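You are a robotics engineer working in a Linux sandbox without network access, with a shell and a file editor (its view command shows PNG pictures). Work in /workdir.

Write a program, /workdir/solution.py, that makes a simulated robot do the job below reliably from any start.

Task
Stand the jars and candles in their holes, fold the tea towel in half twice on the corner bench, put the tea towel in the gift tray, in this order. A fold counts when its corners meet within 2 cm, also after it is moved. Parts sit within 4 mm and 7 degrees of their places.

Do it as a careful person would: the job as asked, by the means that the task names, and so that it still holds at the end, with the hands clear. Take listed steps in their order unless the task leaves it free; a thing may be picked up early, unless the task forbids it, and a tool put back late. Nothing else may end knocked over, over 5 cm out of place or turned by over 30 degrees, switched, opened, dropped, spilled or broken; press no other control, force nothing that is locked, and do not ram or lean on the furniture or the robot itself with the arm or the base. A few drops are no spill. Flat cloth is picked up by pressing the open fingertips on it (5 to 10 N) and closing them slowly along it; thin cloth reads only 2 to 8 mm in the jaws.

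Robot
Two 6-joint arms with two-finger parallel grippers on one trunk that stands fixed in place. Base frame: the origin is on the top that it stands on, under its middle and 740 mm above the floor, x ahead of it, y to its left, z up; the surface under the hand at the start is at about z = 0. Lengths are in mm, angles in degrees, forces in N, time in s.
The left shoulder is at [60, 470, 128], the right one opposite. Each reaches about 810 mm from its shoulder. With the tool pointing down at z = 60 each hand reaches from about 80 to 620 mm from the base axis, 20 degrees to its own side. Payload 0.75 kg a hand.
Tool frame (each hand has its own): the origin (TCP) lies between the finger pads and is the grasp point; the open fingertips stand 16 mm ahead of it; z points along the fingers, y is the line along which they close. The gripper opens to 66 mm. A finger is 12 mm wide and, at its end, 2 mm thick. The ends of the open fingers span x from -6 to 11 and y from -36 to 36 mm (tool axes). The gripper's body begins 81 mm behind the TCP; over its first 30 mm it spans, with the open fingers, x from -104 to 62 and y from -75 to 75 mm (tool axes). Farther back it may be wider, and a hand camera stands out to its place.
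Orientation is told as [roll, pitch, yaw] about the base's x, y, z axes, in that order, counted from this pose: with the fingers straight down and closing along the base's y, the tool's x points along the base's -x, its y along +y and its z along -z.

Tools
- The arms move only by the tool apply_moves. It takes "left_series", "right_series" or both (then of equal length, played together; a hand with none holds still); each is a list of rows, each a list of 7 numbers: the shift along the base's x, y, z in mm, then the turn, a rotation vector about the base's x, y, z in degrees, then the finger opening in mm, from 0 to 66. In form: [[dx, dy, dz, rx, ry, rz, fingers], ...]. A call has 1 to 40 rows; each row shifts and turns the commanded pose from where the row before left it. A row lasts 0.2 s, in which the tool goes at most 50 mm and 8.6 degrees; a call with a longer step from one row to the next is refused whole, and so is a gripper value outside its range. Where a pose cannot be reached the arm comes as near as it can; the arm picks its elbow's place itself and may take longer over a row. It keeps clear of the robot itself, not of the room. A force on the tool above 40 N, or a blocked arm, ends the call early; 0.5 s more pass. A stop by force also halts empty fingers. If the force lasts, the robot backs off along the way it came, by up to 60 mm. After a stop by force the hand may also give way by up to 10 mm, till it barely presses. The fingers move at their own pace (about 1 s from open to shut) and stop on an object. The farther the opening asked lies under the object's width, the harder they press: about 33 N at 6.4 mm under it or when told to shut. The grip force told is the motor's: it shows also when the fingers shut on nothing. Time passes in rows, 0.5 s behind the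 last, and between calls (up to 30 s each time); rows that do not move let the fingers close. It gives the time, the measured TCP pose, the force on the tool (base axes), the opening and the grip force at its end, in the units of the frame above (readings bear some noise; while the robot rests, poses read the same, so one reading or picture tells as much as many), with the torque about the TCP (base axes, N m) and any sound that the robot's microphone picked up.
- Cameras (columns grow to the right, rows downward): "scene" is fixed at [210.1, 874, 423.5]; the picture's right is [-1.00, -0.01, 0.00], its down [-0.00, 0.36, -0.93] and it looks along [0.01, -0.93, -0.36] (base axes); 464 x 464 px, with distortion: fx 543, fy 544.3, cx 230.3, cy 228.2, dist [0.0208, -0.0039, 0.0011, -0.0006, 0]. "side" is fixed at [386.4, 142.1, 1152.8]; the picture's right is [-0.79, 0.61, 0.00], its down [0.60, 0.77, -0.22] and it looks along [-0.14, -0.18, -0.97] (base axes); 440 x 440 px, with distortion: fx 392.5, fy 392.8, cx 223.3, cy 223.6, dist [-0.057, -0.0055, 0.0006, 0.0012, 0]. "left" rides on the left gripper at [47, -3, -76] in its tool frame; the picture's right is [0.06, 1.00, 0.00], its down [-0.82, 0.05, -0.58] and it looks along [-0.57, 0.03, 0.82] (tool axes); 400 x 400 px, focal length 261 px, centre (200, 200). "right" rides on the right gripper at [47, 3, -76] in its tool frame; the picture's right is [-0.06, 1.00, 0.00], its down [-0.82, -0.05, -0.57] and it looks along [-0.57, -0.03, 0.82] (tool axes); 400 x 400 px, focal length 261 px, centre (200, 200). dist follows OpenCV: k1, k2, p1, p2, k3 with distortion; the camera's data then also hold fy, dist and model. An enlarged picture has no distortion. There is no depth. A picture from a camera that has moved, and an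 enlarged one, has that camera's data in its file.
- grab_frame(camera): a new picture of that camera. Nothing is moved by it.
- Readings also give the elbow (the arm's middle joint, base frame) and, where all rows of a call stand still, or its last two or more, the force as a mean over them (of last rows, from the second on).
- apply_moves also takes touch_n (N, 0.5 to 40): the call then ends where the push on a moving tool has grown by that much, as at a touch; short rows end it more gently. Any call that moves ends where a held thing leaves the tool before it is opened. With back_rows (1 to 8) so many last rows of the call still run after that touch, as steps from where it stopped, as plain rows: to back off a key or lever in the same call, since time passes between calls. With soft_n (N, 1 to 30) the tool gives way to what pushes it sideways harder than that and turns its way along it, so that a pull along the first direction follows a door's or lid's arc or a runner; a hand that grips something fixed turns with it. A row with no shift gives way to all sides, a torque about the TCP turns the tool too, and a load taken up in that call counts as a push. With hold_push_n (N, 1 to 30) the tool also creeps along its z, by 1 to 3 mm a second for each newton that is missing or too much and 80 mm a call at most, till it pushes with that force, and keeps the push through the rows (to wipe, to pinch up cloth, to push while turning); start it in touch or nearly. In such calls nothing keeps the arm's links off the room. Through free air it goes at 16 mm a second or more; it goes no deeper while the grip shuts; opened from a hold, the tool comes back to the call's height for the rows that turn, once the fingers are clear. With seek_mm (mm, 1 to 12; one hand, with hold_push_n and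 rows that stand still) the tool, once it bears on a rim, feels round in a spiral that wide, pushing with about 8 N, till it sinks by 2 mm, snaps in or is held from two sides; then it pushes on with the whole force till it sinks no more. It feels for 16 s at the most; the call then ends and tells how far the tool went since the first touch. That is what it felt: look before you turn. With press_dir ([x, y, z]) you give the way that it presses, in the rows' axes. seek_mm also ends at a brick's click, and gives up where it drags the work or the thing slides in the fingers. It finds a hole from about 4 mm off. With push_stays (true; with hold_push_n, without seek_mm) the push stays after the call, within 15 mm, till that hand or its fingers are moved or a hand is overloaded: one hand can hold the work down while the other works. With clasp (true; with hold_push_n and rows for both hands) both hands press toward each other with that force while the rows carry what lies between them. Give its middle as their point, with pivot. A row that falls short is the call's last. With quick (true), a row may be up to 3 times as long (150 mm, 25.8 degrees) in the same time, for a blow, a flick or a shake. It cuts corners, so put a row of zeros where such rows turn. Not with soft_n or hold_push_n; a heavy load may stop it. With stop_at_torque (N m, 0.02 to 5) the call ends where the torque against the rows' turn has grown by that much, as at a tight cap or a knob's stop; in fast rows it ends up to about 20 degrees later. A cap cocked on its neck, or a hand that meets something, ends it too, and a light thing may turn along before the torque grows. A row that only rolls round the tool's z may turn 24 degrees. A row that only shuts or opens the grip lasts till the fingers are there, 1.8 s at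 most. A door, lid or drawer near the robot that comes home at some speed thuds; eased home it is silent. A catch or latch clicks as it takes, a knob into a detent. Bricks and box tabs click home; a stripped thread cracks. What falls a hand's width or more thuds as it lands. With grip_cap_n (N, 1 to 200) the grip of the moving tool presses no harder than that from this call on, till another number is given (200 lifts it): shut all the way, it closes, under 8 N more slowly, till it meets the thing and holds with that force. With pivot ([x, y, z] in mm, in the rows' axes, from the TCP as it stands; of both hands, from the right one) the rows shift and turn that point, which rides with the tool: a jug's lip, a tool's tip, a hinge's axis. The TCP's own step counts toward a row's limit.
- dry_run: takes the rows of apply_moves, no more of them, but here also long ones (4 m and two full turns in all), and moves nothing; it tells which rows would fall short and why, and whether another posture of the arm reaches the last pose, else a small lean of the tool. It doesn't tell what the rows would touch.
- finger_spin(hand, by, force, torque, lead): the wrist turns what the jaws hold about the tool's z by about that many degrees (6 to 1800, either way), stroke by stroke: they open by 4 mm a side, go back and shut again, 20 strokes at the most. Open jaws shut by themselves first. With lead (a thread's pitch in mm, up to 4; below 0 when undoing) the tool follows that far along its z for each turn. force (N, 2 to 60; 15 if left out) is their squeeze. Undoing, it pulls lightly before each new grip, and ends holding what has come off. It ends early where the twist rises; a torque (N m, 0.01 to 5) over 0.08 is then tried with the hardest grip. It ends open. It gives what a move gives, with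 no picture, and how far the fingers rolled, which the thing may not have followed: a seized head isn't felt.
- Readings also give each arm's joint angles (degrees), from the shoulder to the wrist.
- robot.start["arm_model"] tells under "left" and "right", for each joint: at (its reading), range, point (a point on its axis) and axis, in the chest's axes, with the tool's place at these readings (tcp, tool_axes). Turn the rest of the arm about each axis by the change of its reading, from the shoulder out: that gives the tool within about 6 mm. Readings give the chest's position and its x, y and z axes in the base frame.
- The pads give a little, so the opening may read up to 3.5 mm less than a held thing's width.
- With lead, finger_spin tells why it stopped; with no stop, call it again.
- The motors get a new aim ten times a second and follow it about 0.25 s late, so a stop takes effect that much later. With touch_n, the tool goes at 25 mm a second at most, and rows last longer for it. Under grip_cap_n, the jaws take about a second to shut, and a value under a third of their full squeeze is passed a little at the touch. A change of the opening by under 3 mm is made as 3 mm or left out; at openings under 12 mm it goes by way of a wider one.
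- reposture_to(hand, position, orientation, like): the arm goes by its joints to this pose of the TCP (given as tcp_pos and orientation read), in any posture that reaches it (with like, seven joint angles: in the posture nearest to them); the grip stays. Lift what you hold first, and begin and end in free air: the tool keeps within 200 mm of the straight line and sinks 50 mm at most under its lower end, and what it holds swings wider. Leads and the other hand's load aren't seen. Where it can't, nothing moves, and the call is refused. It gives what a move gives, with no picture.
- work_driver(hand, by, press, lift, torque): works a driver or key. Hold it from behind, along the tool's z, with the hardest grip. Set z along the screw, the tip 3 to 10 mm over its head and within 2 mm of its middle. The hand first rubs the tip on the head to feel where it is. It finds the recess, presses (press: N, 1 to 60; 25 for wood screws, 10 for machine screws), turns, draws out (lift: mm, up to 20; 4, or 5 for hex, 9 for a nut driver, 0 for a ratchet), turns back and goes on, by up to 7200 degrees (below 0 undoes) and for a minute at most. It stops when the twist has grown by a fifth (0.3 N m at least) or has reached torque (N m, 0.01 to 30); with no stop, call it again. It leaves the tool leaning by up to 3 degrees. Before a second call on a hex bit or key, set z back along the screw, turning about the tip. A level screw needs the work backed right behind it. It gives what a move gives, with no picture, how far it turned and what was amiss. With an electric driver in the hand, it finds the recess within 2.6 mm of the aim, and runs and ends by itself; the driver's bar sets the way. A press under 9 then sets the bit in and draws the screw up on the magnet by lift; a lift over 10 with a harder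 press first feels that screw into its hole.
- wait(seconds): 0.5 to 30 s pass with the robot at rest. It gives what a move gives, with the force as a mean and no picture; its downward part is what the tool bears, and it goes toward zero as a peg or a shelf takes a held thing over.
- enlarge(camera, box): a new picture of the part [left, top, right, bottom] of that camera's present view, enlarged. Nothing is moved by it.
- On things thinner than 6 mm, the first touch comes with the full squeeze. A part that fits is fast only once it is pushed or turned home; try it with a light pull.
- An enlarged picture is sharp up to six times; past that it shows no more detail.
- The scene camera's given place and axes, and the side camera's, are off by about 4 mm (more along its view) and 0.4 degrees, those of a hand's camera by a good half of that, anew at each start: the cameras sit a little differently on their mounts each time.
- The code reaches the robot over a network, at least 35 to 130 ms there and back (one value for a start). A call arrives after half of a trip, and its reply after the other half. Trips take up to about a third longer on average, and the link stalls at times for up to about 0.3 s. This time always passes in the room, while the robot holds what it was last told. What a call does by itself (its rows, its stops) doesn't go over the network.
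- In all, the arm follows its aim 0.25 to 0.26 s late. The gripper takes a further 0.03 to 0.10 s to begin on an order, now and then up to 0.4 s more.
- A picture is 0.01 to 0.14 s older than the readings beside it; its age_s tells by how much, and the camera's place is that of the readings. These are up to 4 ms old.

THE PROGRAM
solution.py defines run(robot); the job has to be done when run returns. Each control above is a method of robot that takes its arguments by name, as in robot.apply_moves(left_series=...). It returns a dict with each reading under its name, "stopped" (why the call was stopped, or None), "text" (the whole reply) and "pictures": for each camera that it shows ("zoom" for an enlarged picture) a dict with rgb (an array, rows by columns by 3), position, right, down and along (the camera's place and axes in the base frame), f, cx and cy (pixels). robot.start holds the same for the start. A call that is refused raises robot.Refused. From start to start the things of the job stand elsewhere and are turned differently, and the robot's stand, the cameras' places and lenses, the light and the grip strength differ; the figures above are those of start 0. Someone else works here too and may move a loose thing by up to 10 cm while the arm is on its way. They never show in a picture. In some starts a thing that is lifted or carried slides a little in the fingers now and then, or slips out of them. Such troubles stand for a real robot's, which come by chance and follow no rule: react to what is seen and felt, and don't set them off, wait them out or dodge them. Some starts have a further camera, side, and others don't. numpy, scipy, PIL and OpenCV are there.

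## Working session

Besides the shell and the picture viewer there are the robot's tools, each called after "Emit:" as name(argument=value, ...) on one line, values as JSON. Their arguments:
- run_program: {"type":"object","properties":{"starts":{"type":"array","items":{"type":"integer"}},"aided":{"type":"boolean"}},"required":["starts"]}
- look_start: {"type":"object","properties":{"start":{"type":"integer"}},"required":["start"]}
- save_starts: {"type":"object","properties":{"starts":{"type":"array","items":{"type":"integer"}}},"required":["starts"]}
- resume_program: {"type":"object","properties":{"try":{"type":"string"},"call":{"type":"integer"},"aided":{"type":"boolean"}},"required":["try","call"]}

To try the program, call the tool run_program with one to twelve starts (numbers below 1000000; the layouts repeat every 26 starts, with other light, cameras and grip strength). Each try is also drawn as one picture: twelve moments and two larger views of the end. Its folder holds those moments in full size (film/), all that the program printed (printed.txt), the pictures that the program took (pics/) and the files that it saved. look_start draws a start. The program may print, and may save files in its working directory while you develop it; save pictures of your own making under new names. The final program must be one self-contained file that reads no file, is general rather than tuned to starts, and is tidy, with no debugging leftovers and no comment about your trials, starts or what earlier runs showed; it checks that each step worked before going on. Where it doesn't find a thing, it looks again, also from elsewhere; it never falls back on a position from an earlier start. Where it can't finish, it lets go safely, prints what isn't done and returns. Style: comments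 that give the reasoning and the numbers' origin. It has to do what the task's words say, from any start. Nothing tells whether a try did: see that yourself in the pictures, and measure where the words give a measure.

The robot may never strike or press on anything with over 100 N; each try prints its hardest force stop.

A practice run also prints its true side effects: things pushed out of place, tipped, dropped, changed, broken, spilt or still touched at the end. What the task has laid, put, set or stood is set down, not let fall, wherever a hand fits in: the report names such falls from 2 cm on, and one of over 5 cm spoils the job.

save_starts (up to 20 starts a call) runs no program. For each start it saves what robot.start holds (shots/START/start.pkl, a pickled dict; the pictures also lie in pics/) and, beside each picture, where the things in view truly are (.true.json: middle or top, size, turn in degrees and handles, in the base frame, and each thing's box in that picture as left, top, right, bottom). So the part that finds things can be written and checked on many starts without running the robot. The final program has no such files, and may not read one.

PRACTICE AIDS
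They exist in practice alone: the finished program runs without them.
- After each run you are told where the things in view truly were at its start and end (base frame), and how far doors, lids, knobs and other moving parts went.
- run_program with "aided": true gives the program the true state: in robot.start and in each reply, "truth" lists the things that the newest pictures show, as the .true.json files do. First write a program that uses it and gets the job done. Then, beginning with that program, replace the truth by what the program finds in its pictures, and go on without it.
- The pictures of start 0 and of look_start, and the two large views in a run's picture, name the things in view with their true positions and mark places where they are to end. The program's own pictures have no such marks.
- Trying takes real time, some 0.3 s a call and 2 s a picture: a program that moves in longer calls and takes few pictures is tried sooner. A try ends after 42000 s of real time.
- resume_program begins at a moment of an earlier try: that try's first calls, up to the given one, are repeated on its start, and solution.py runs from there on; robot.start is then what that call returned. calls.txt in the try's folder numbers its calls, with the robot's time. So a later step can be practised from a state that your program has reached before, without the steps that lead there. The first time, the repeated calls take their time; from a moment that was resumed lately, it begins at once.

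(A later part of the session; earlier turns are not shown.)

Emit:
run_program(starts=[7,10,15,5,16,19,24,12], aided=true)

```text
start 7: the program ran to its end; ended at 155 s after 75 calls; force stops 0; side effects: none; picture: runs/086_start7/film.png
truly, at the start (base frame, mm): gift tray middle [410.0, -368.0, 12.0], turned -85.0 degrees; jam jar middle [321.0, 388.0, 33.0], turned -86.0 degrees; jam jar middle [395.0, 393.0, 33.0], turned -86.0 degrees; jam jar middle [456.0, 390.0, 33.0], turned 130.0 degrees; beeswax candle middle [326.0, 320.0, 41.0], turned -86.0 degrees; beeswax candle middle [392.0, 311.0, 41.0], turned -76.0 degrees; beeswax candle middle [473.0, 330.0, 41.0], turned -86.0 degrees; tea towel middle [447.0, 113.0, 21.0], its own corners [[483.0, 220.0, 1.0], [398.0, 104.0, 1.0], [431.0, -8.0, 1.0], [537.0, 188.0, 2.0]], 19% lying open; corner bench top [350.0, 28.0, 0.0], turned -90.0 degrees; gift tray top [353.0, -373.0, 6.0], turned -85.0 degrees; plywood goods board middle [397.0, 361.0, 5.0], turned -86.0 degrees; green t-shirt middle [428.0, 560.0, 35.0], its own corners (two of the hem, then the upper outer ends) [[331.0, 539.0, 2.0], [421.0, 525.0, 1.0], [500.0, 489.0, 1.0], [394.0, 658.0, 1.0]], the middle of its top edge [526.0, 599.0, 8.0], 22% lying open
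truly, at the end (base frame, mm): gift tray middle [410.0, -368.0, 12.0], turned -85.0 degrees; jam jar middle [321.0, 388.0, 33.0], turned -86.0 degrees; jam jar middle [395.0, 393.0, 33.0], turned -86.0 degrees; jam jar middle [456.0, 390.0, 33.0], turned 130.0 degrees; beeswax candle middle [326.0, 320.0, 41.0], turned -86.0 degrees; beeswax candle middle [392.0, 311.0, 41.0], turned -76.0 degrees; beeswax candle middle [473.0, 330.0, 41.0], turned -86.0 degrees; tea towel middle [325.0, 30.0, 2.0], its own corners [[205.0, 171.0, 1.0], [401.0, 158.0, 4.0], [401.0, -112.0, 2.0], [189.0, -84.0, 1.0]], 75% lying open; corner bench top [350.0, 28.0, 0.0], turned -90.0 degrees; gift tray top [353.0, -373.0, 6.0], turned -85.0 degrees; plywood goods board middle [397.0, 361.0, 5.0], turned -86.0 degrees

start 10: the program ran to its end; ended at 75 s after 56 calls; force stops 0; side effects: none; picture: runs/086_start10/film.png
truly, at the start (base frame, mm): gift tray middle [358.0, -174.0, 12.0], turned 144.0 degrees; jam jar middle [310.0, 367.0, 33.0], turned -83.0 degrees; jam jar middle [384.0, 376.0, 33.0], turned -83.0 degrees; jam jar middle [458.0, 396.0, 33.0], turned 84.0 degrees; beeswax candle middle [355.0, 316.0, 41.0], turned -87.0 degrees; beeswax candle middle [416.0, 328.0, 41.0], turned 104.0 degrees; beeswax candle middle [496.0, 300.0, 41.0], turned 111.0 degrees; tea towel middle [421.0, 91.0, 24.0], its own corners [[440.0, 201.0, 1.0], [372.0, 74.0, 3.0], [413.0, -22.0, 1.0], [511.0, 130.0, 22.0]], 18% lying open; corner bench top [350.0, 28.0, 0.0], turned -90.0 degrees; gift tray top [391.0, -128.0, 6.0], turned 144.0 degrees; plywood goods board middle [388.0, 344.0, 5.0], turned -83.0 degrees
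truly, at the end (base frame, mm): gift tray middle [358.0, -174.0, 12.0], turned 144.0 degrees; jam jar middle [310.0, 367.0, 33.0], turned -83.0 degrees; jam jar middle [384.0, 376.0, 33.0], turned -83.0 degrees; jam jar middle [458.0, 396.0, 33.0], turned 84.0 degrees; beeswax candle middle [355.0, 316.0, 41.0], turned -87.0 degrees; beeswax candle middle [416.0, 328.0, 41.0], turned 104.0 degrees; beeswax candle middle [496.0, 300.0, 41.0], turned 111.0 degrees; tea towel middle [421.0, 91.0, 24.0], its own corners [[440.0, 201.0, 1.0], [372.0, 74.0, 3.0], [413.0, -22.0, 1.0], [511.0, 130.0, 22.0]], 18% lying open; corner bench top [350.0, 28.0, 0.0], turned -90.0 degrees; gift tray top [391.0, -128.0, 6.0], turned 144.0 degrees; plywood goods board middle [388.0, 344.0, 5.0], turned -83.0 degrees; green t-shirt middle [428.0, 560.0, 35.0], its own corners (two of the hem, then the upper outer ends) [[331.0, 539.0, 2.0], [421.0, 525.0, 1.0], [500.0, 489.0, 1.0], [394.0, 658.0, 1.0]], the middle of its top edge [526.0, 599.0, 8.0], 22% lying open
the tea towel cannot be spread out

start 15: the program ran to its end; ended at 268 s after 119 calls; force stops 0; side effects: none; picture: runs/086_start15/film.png
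truly, at the start (base frame, mm): gift tray middle [385.0, -463.0, 12.0], turned -112.0 degrees; jam jar middle [306.0, 294.0, 33.0], turned -90.0 degrees; jam jar middle [388.0, 305.0, 33.0], turned 83.0 degrees; jam jar middle [420.0, 224.0, 33.0], turned 87.0 degrees; beeswax candle middle [482.0, 265.0, 41.0], turned -106.0 degrees; beeswax candle middle [368.0, 247.0, 41.0], turned 40.0 degrees; beeswax candle middle [466.0, 350.0, 35.0], turned -143.0 degrees; tea towel middle [417.0, -98.0, 22.0], its own corners [[440.0, 14.0, 2.0], [373.0, -111.0, 1.0], [432.0, -214.0, 1.0], [514.0, -32.0, 1.0]], 22% lying open; corner bench top [350.0, -72.0, 0.0], turned -90.0 degrees; gift tray top [332.0, -441.0, 6.0], turned -112.0 degrees; plywood goods board middle [380.0, 262.0, 5.0], turned -90.0 degrees; green t-shirt middle [429.0, 460.0, 35.0], its own corners (two of the hem, then the upper outer ends) [[331.0, 438.0, 2.0], [421.0, 425.0, 1.0], [500.0, 389.0, 1.0], [394.0, 558.0, 1.0]], the middle of its top edge [526.0, 499.0, 8.0], 22% lying open
truly, at the end (base frame, mm): gift tray middle [385.0, -463.0, 12.0], turned -112.0 degrees; jam jar middle [306.0, 294.0, 33.0], turned -90.0 degrees; jam jar middle [388.0, 305.0, 33.0], turned 83.0 degrees; jam jar middle [420.0, 224.0, 33.0], turned 87.0 degrees; beeswax candle middle [482.0, 265.0, 41.0], turned -106.0 degrees; beeswax candle middle [368.0, 247.0, 41.0], turned 40.0 degrees; beeswax candle middle [466.0, 350.0, 35.0], turned -143.0 degrees; tea towel middle [339.0, 12.0, 2.0], its own corners [[185.0, 175.0, 1.0], [375.0, 123.0, 11.0], [416.0, -148.0, 1.0], [167.0, -84.0, 1.0]], 77% lying open; corner bench top [350.0, -72.0, 0.0], turned -90.0 degrees; gift tray top [332.0, -441.0, 6.0], turned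 -112.0 degrees; plywood goods board middle [380.0, 262.0, 5.0], turned -90.0 degrees; green t-shirt middle [429.0, 460.0, 35.0], its own corners (two of the hem, then the upper outer ends) [[331.0, 438.0, 2.0], [421.0, 425.0, 1.0], [500.0, 389.0, 1.0], [394.0, 558.0, 1.0]], the middle of its top edge [526.0, 499.0, 8.0], 22% lying open
the tea towel cannot be spread out

start 5: the program ran to its end; ended at 224 s after 116 calls; force stops 0; side effects: none; picture: runs/086_start5/film.png
truly, at the start (base frame, mm): gift tray middle [332.0, -246.0, 12.0], turned 50.0 degrees; jam jar middle [248.0, 337.0, 33.0], turned -123.0 degrees; jam jar middle [350.0, 320.0, 33.0], turned 88.0 degrees; jam jar middle [422.0, 322.0, 33.0], turned -49.0 degrees; beeswax candle middle [256.0, 276.0, 41.0], turned -90.0 degrees; beeswax candle middle [337.0, 268.0, 41.0], turned 77.0 degrees; beeswax candle middle [423.0, 258.0, 41.0], turned 64.0 degrees; tea towel middle [371.0, -17.0, 23.0], its own corners [[382.0, 89.0, 2.0], [315.0, -38.0, 1.0], [377.0, -139.0, 25.0], [457.0, 47.0, 1.0]], 22% lying open; corner bench top [300.0, -22.0, 0.0], turned -90.0 degrees; gift tray top [376.0, -283.0, 6.0], turned 50.0 degrees; plywood goods board middle [330.0, 312.0, 5.0], turned -90.0 degrees; green t-shirt middle [379.0, 510.0, 35.0], its own corners (two of the hem, then the upper outer ends) [[281.0, 488.0, 2.0], [371.0, 475.0, 1.0], [450.0, 439.0, 1.0], [344.0, 608.0, 1.0]], the middle of its top edge [476.0, 549.0, 8.0], 22% lying open
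truly, at the end (base frame, mm): gift tray middle [332.0, -246.0, 12.0], turned 50.0 degrees; jam jar middle [248.0, 337.0, 33.0], turned -123.0 degrees; jam jar middle [350.0, 320.0, 33.0], turned 88.0 degrees; jam jar middle [422.0, 322.0, 33.0], turned -49.0 degrees; beeswax candle middle [256.0, 276.0, 41.0], turned -90.0 degrees; beeswax candle middle [337.0, 268.0, 41.0], turned 77.0 degrees; beeswax candle middle [423.0, 258.0, 41.0], turned 64.0 degrees; tea towel middle [422.0, 64.0, 11.0], its own corners [[495.0, 262.0, 2.0], [332.0, 63.0, 3.0], [334.0, -94.0, 31.0], [500.0, 77.0, 1.0]], 48% lying open; corner bench top [300.0, -22.0, 0.0], turned -90.0 degrees; gift tray top [376.0, -283.0, 6.0], turned 50.0 degrees; plywood goods board middle [330.0, 312.0, 5.0], turned -90.0 degrees; green t-shirt middle [379.0, 510.0, 35.0], its own corners (two of the hem, then the upper outer ends) [[281.0, 488.0, 2.0], [371.0, 475.0, 1.0], [450.0, 439.0, 1.0], [344.0, 608.0, 1.0]], the middle of its top edge [476.0, 549.0, 8.0], 22% lying open
the tea towel cannot be spread out

start 16: the program ran to its end; ended at 102 s after 66 calls; force stops 0; side effects: none; picture: runs/086_start16/film.png
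truly, at the start (base frame, mm): gift tray middle [321.0, -162.0, 12.0], turned -94.0 degrees; jam jar middle [277.0, 342.0, 33.0], turned 0.0 degrees; jam jar middle [330.0, 344.0, 33.0], turned -90.0 degrees; jam jar middle [419.0, 352.0, 33.0], turned 56.0 degrees; beeswax candle middle [288.0, 282.0, 41.0], turned -113.0 degrees; beeswax candle middle [347.0, 260.0, 41.0], turned 5.0 degrees; beeswax candle middle [461.0, 228.0, 35.0], turned 69.0 degrees; tea towel middle [380.0, -6.0, 30.0], its own corners [[411.0, 95.0, 2.0], [327.0, -15.0, 1.0], [387.0, -140.0, 25.0], [457.0, 54.0, 1.0]], 22% lying open; corner bench top [300.0, -22.0, 0.0], turned -90.0 degrees; gift tray top [264.0, -158.0, 6.0], turned -94.0 degrees; plywood goods board middle [330.0, 312.0, 5.0], turned -90.0 degrees; green t-shirt middle [379.0, 510.0, 35.0], its own corners (two of the hem, then the upper outer ends) [[281.0, 488.0, 2.0], [371.0, 475.0, 1.0], [450.0, 439.0, 1.0], [344.0, 608.0, 1.0]], the middle of its top edge [476.0, 549.0, 8.0], 22% lying open
truly, at the end (base frame, mm): gift tray middle [321.0, -162.0, 12.0], turned -94.0 degrees; jam jar middle [276.0, 399.0, 33.0], turned -18.0 degrees; jam jar middle [327.0, 385.0, 33.0], turned -108.0 degrees; jam jar middle [414.0, 365.0, 33.0], turned 37.0 degrees; beeswax candle middle [268.0, 338.0, 41.0], turned -131.0 degrees; beeswax candle middle [317.0, 300.0, 41.0], turned -13.0 degrees; beeswax candle middle [461.0, 228.0, 35.0], turned 69.0 degrees; tea towel middle [258.0, 161.0, 13.0], its own corners [[197.0, 315.0, 1.0], [226.0, 102.0, 1.0], [295.0, -3.0, 1.0], [343.0, 169.0, 1.0]], 37% lying open; corner bench top [300.0, -22.0, 0.0], turned -90.0 degrees; gift tray top [264.0, -158.0, 6.0], turned -94.0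 degrees; plywood goods board middle [317.0, 355.0, 5.0], turned -108.0 degrees; green t-shirt middle [379.0, 510.0, 35.0], its own corners (two of the hem, then the upper outer ends) [[281.0, 488.0, 2.0], [371.0, 475.0, 1.0], [450.0, 439.0, 1.0], [344.0, 608.0, 1.0]], the middle of its top edge [476.0, 549.0, 8.0], 22% lying open
the tea towel cannot be spread out

start 19: the program ran to its end; ended at 105 s after 63 calls; force stops 0; side effects: none; picture: runs/086_start19/film.png
truly, at the start (base frame, mm): gift tray middle [347.0, -229.0, 12.0], turned 180.0 degrees; jam jar middle [306.0, 294.0, 33.0], turned -90.0 degrees; jam jar middle [380.0, 294.0, 33.0], turned -90.0 degrees; jam jar middle [464.0, 311.0, 33.0], turned 8.0 degrees; beeswax candle middle [442.0, 234.0, 41.0], turned -165.0 degrees; beeswax candle middle [380.0, 226.0, 41.0], turned -90.0 degrees; beeswax candle middle [362.0, 172.0, 35.0], turned -15.0 degrees; tea towel middle [430.0, 12.0, 24.0], its own corners [[448.0, 119.0, 1.0], [377.0, -6.0, 1.0], [421.0, -116.0, 7.0], [485.0, 68.0, 2.0]], 21% lying open; corner bench top [350.0, -72.0, 0.0], turned -90.0 degrees; gift tray top [347.0, -172.0, 6.0], turned 180.0 degrees; plywood goods board middle [380.0, 262.0, 5.0], turned -90.0 degrees; green t-shirt middle [428.0, 460.0, 35.0], its own corners (two of the hem, then the upper outer ends) [[331.0, 439.0, 2.0], [421.0, 425.0, 1.0], [500.0, 389.0, 1.0], [394.0, 558.0, 1.0]], the middle of its top edge [526.0, 499.0, 8.0], 22% lying open
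truly, at the end (base frame, mm): gift tray middle [347.0, -229.0, 12.0], turned 180.0 degrees; jam jar middle [306.0, 294.0, 33.0], turned -90.0 degrees; jam jar middle [380.0, 294.0, 33.0], turned -90.0 degrees; jam jar middle [464.0, 311.0, 33.0], turned 8.0 degrees; beeswax candle middle [442.0, 234.0, 41.0], turned -165.0 degrees; beeswax candle middle [380.0, 226.0, 41.0], turned -90.0 degrees; beeswax candle middle [362.0, 172.0, 35.0], turned -15.0 degrees; tea towel middle [300.0, 112.0, 17.0], its own corners [[216.0, 257.0, 19.0], [258.0, 83.0, 1.0], [292.0, -19.0, 1.0], [399.0, 135.0, 1.0]], 26% lying open; corner bench top [350.0, -72.0, 0.0], turned -90.0 degrees; gift tray top [347.0, -172.0, 6.0], turned 180.0 degrees; plywood goods board middle [380.0, 262.0, 5.0], turned -90.0 degrees; green t-shirt middle [428.0, 460.0, 35.0], its own corners (two of the hem, then the upper outer ends) [[331.0, 439.0, 2.0], [421.0, 425.0, 1.0], [500.0, 389.0, 1.0], [394.0, 558.0, 1.0]], the middle of its top edge [526.0, 499.0, 8.0], 22% lying open
the tea towel cannot be spread out

start 24: the program ran to its end; ended at 244 s after 111 calls; force stops 0; side effects: none; picture: runs/086_start24/film.png
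truly, at the start (base frame, mm): gift tray middle [325.0, -204.0, 12.0], turned -122.0 degrees; jam jar middle [256.0, 344.0, 33.0], turned -90.0 degrees; jam jar middle [366.0, 283.0, 33.0], turned 83.0 degrees; jam jar middle [318.0, 339.0, 33.0], turned 87.0 degrees; beeswax candle middle [253.0, 258.0, 41.0], turned -178.0 degrees; beeswax candle middle [465.0, 238.0, 35.0], turned -145.0 degrees; beeswax candle middle [296.0, 281.0, 41.0], turned -100.0 degrees; tea towel middle [357.0, 26.0, 22.0], its own corners [[370.0, 144.0, 2.0], [300.0, 11.0, 1.0], [355.0, -52.0, 1.0], [417.0, 96.0, 1.0]], 22% lying open; corner bench top [300.0, -22.0, 0.0], turned -90.0 degrees; gift tray top [277.0, -174.0, 6.0], turned -122.0 degrees; plywood goods board middle [330.0, 312.0, 5.0], turned -90.0 degrees; green t-shirt middle [379.0, 510.0, 35.0], its own corners (two of the hem, then the upper outer ends) [[281.0, 488.0, 2.0], [371.0, 475.0, 1.0], [450.0, 439.0, 1.0], [344.0, 608.0, 1.0]], the middle of its top edge [476.0, 549.0, 8.0], 22% lying open
truly, at the end (base frame, mm): gift tray middle [325.0, -204.0, 12.0], turned -122.0 degrees; jam jar middle [256.0, 344.0, 33.0], turned -90.0 degrees; jam jar middle [366.0, 283.0, 33.0], turned 83.0 degrees; jam jar middle [318.0, 339.0, 33.0], turned 87.0 degrees; beeswax candle middle [253.0, 258.0, 41.0], turned -178.0 degrees; beeswax candle middle [465.0, 238.0, 35.0], turned -145.0 degrees; beeswax candle middle [296.0, 281.0, 41.0], turned -100.0 degrees; tea towel middle [352.0, 85.0, 8.0], its own corners [[529.0, 221.0, 2.0], [305.0, 137.0, 1.0], [148.0, -2.0, 1.0], [499.0, 4.0, 1.0]], 58% lying open; corner bench top [300.0, -22.0, 0.0], turned -90.0 degrees; gift tray top [277.0, -174.0, 6.0], turned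 -122.0 degrees; plywood goods board middle [330.0, 312.0, 5.0], turned -90.0 degrees; green t-shirt middle [379.0, 510.0, 35.0], its own corners (two of the hem, then the upper outer ends) [[281.0, 488.0, 2.0], [371.0, 475.0, 1.0], [450.0, 439.0, 1.0], [344.0, 608.0, 1.0]], the middle of its top edge [476.0, 549.0, 8.0], 22% lying open
the tea towel cannot be spread out

start 12: the program ran to its end; ended at 280 s after 116 calls; force stops 0; side effects: none; picture: runs/086_start12/film.png
truly, at the start (base frame, mm): gift tray middle [368.0, -220.0, 12.0], turned 4.0 degrees; jam jar middle [199.0, 399.0, 33.0], turned -120.0 degrees; jam jar middle [280.0, 408.0, 33.0], turned -42.0 degrees; jam jar middle [363.0, 358.0, 33.0], turned -91.0 degrees; beeswax candle middle [222.0, 319.0, 41.0], turned -86.0 degrees; beeswax candle middle [265.0, 330.0, 41.0], turned 173.0 degrees; beeswax candle middle [333.0, 307.0, 41.0], turned 13.0 degrees; tea towel middle [311.0, 30.0, 23.0], its own corners [[326.0, 149.0, 2.0], [259.0, 16.0, 1.0], [331.0, -81.0, 25.0], [404.0, 91.0, 4.0]], 22% lying open; corner bench top [250.0, 28.0, 0.0], turned -90.0 degrees; gift tray top [371.0, -277.0, 6.0], turned 4.0 degrees; plywood goods board middle [294.0, 360.0, 5.0], turned -86.0 degrees; green t-shirt middle [328.0, 560.0, 35.0], its own corners (two of the hem, then the upper outer ends) [[231.0, 538.0, 2.0], [321.0, 525.0, 1.0], [400.0, 489.0, 1.0], [294.0, 658.0, 1.0]], the middle of its top edge [426.0, 599.0, 8.0], 22% lying open
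truly, at the end (base frame, mm): gift tray middle [368.0, -220.0, 12.0], turned 4.0 degrees; jam jar middle [199.0, 399.0, 33.0], turned -120.0 degrees; jam jar middle [280.0, 408.0, 33.0], turned -42.0 degrees; jam jar middle [363.0, 358.0, 33.0], turned -91.0 degrees; beeswax candle middle [222.0, 319.0, 41.0], turned -86.0 degrees; beeswax candle middle [265.0, 330.0, 41.0], turned 173.0 degrees; beeswax candle middle [333.0, 307.0, 41.0], turned 13.0 degrees; tea towel middle [404.0, 68.0, 9.0], its own corners [[205.0, 37.0, 1.0], [417.0, 242.0, 4.0], [385.0, -11.0, 22.0], [328.0, -42.0, 1.0]], 51% lying open; corner bench top [250.0, 28.0, 0.0], turned -90.0 degrees; gift tray top [371.0, -277.0, 6.0], turned 4.0 degrees; plywood goods board middle [294.0, 360.0, 5.0], turned -86.0 degrees; green t-shirt middle [328.0, 560.0, 35.0], its own corners (two of the hem, then the upper outer ends) [[231.0, 538.0, 2.0], [321.0, 525.0, 1.0], [400.0, 489.0, 1.0], [294.0, 658.0, 1.0]], the middle of its top edge [426.0, 599.0, 8.0], 22% lying open
the tea towel cannot be spread out
```

```bash
cd /workdir/dev; python3 looks.py 086 rgb 6 260; for s in ../runs/086*; do echo $s; grep -v "LOOK\| drag \|pull_apart\|draw_off" $s/notes.txt | cut -c1-130; done
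```

```text
../runs/086_start10
#56 t75 TROUBLE the tea towel cannot be spread out
../runs/086_start12
#51 t108 pinch {l:[(430,239,16),], r:[(453,57,15),]} -> True open 2.8 2.8
#56 t124 hang_out [C1(494,265,0)L197,C-1(476,69,0)L26] -> True open 44.4 44.1
#66 t149 pinch {l:[(394,232,16),], r:[(437,7,16),]} -> True open 2.8 3.1
#71 t164 hang_out [C1(463,231,0)L306,C-1(506,4,0)L366] -> True open 43.8 43.8
#81 t184 pinch {l:[(398,233,16),], r:[(402,8,16),]} -> True open 2.4 2.4
#86 t200 hang_out [C1(468,230,0)L246,C-1(471,-7,0)L301] -> True open 44.1 43.8
#96 t225 pinch {l:[(402,230,16),], r:[(407,-0,16),]} -> True open 3.1 2.4
#101 t240 hang_out [C1(472,226,0)L181,C-1(476,-6,0)L226] -> True open 44.1 44.1
#111 t265 pinch {l:[(400,235,16),], r:[(428,1,16),]} -> True open 3.1 7.0
#116 t280 hang_out [C1(469,224,0)L116,C-1(465,-10,0)L66] -> True open 44.1 44.4
#116 t280 TROUBLE the tea towel cannot be spread out
../runs/086_start15
#50 t99 pinch {l:[(447,86,16),], r:[(423,-99,16),]} -> False open 2.3 0.0
#52 t104 hang_out [C1(489,96,0)L71,C-1(501,-84,0)L371] -> False open 44.1 43.7
#68 t140 pinch {l:[(445,87,16),], r:[(424,-102,16),]} -> True open 2.9 2.7
#73 t154 hang_out [C1(492,97,0)L76,C-1(503,-91,0)L362] -> True open 43.9 43.7
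#83 t178 pinch {l:[(266,96,16),], r:[(224,-137,16),]} -> True open 2.5 3.1
#88 t192 hang_out [C-1(186,87,0)L302,C1(155,-150,0)L301] -> True open 43.9 44.5
#98 t216 pinch {l:[(267,161,16),], r:[(220,-67,16),]} -> True open 2.7 2.9
#103 t230 hang_out [C-1(200,182,0)L206,C1(143,-47,0)L255] -> True open 44.1 44.1
#113 t248 STOP stopped in row 8 (right hand): the held thing left the tool; the commanded pose is now the
#114 t254 pinch {l:[(237,109,16),], r:[(222,-123,16),]} -> True open 2.7 2.3
#119 t268 hang_out [C-1(167,108,0)L227,C1(153,-128,0)L221] -> True open 43.7 44.3
#119 t268 TROUBLE the tea towel cannot be spread out
../runs/086_start16
#66 t101 TROUBLE the tea towel cannot be spread out
../runs/086_start19
#63 t104 TROUBLE the tea towel cannot be spread out
../runs/086_start24
#111 t244 TROUBLE the tea towel cannot be spread out
../runs/086_start5
#49 t94 hang_out [C1(498,244,0)L146,C-1(542,64,0)L121] -> False open 65.9 65.9
#64 t122 hang_out [C1(499,244,0)L151,C-1(543,64,0)L122] -> False open 65.9 65.9
#79 t149 hang_out [C1(499,246,0)L146,C-1(543,64,0)L121] -> False open 65.9 65.9
#94 t177 hang_out [C1(499,245,0)L146,C-1(544,64,0)L121] -> False open 65.9 65.9
#109 t204 hang_out [C1(499,246,0)L146,C-1(543,64,0)L121] -> False open 65.9 65.9
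#116 t224 TROUBLE the tea towel cannot be spread out
../runs/086_start7
#47 t99 pinch {l:[(455,190,16),], r:[(339,13,16),]} -> True open 2.9 2.7
#52 t114 hang_out [C1(494,192,0)L67,C-1(418,22,0)L141] -> True open 44.2 44.4
#65 t136 pinch {l:[(230,43,16),], r:[(334,-162,16),]} -> True open 2.4 2.4
#70 t150 hang_out [C-1(169,10,0)L352,C1(277,-203,0)L202] -> True open 43.5 44.2
#75 t155 FLAT Layer(466,22,0)a178.6n12
```

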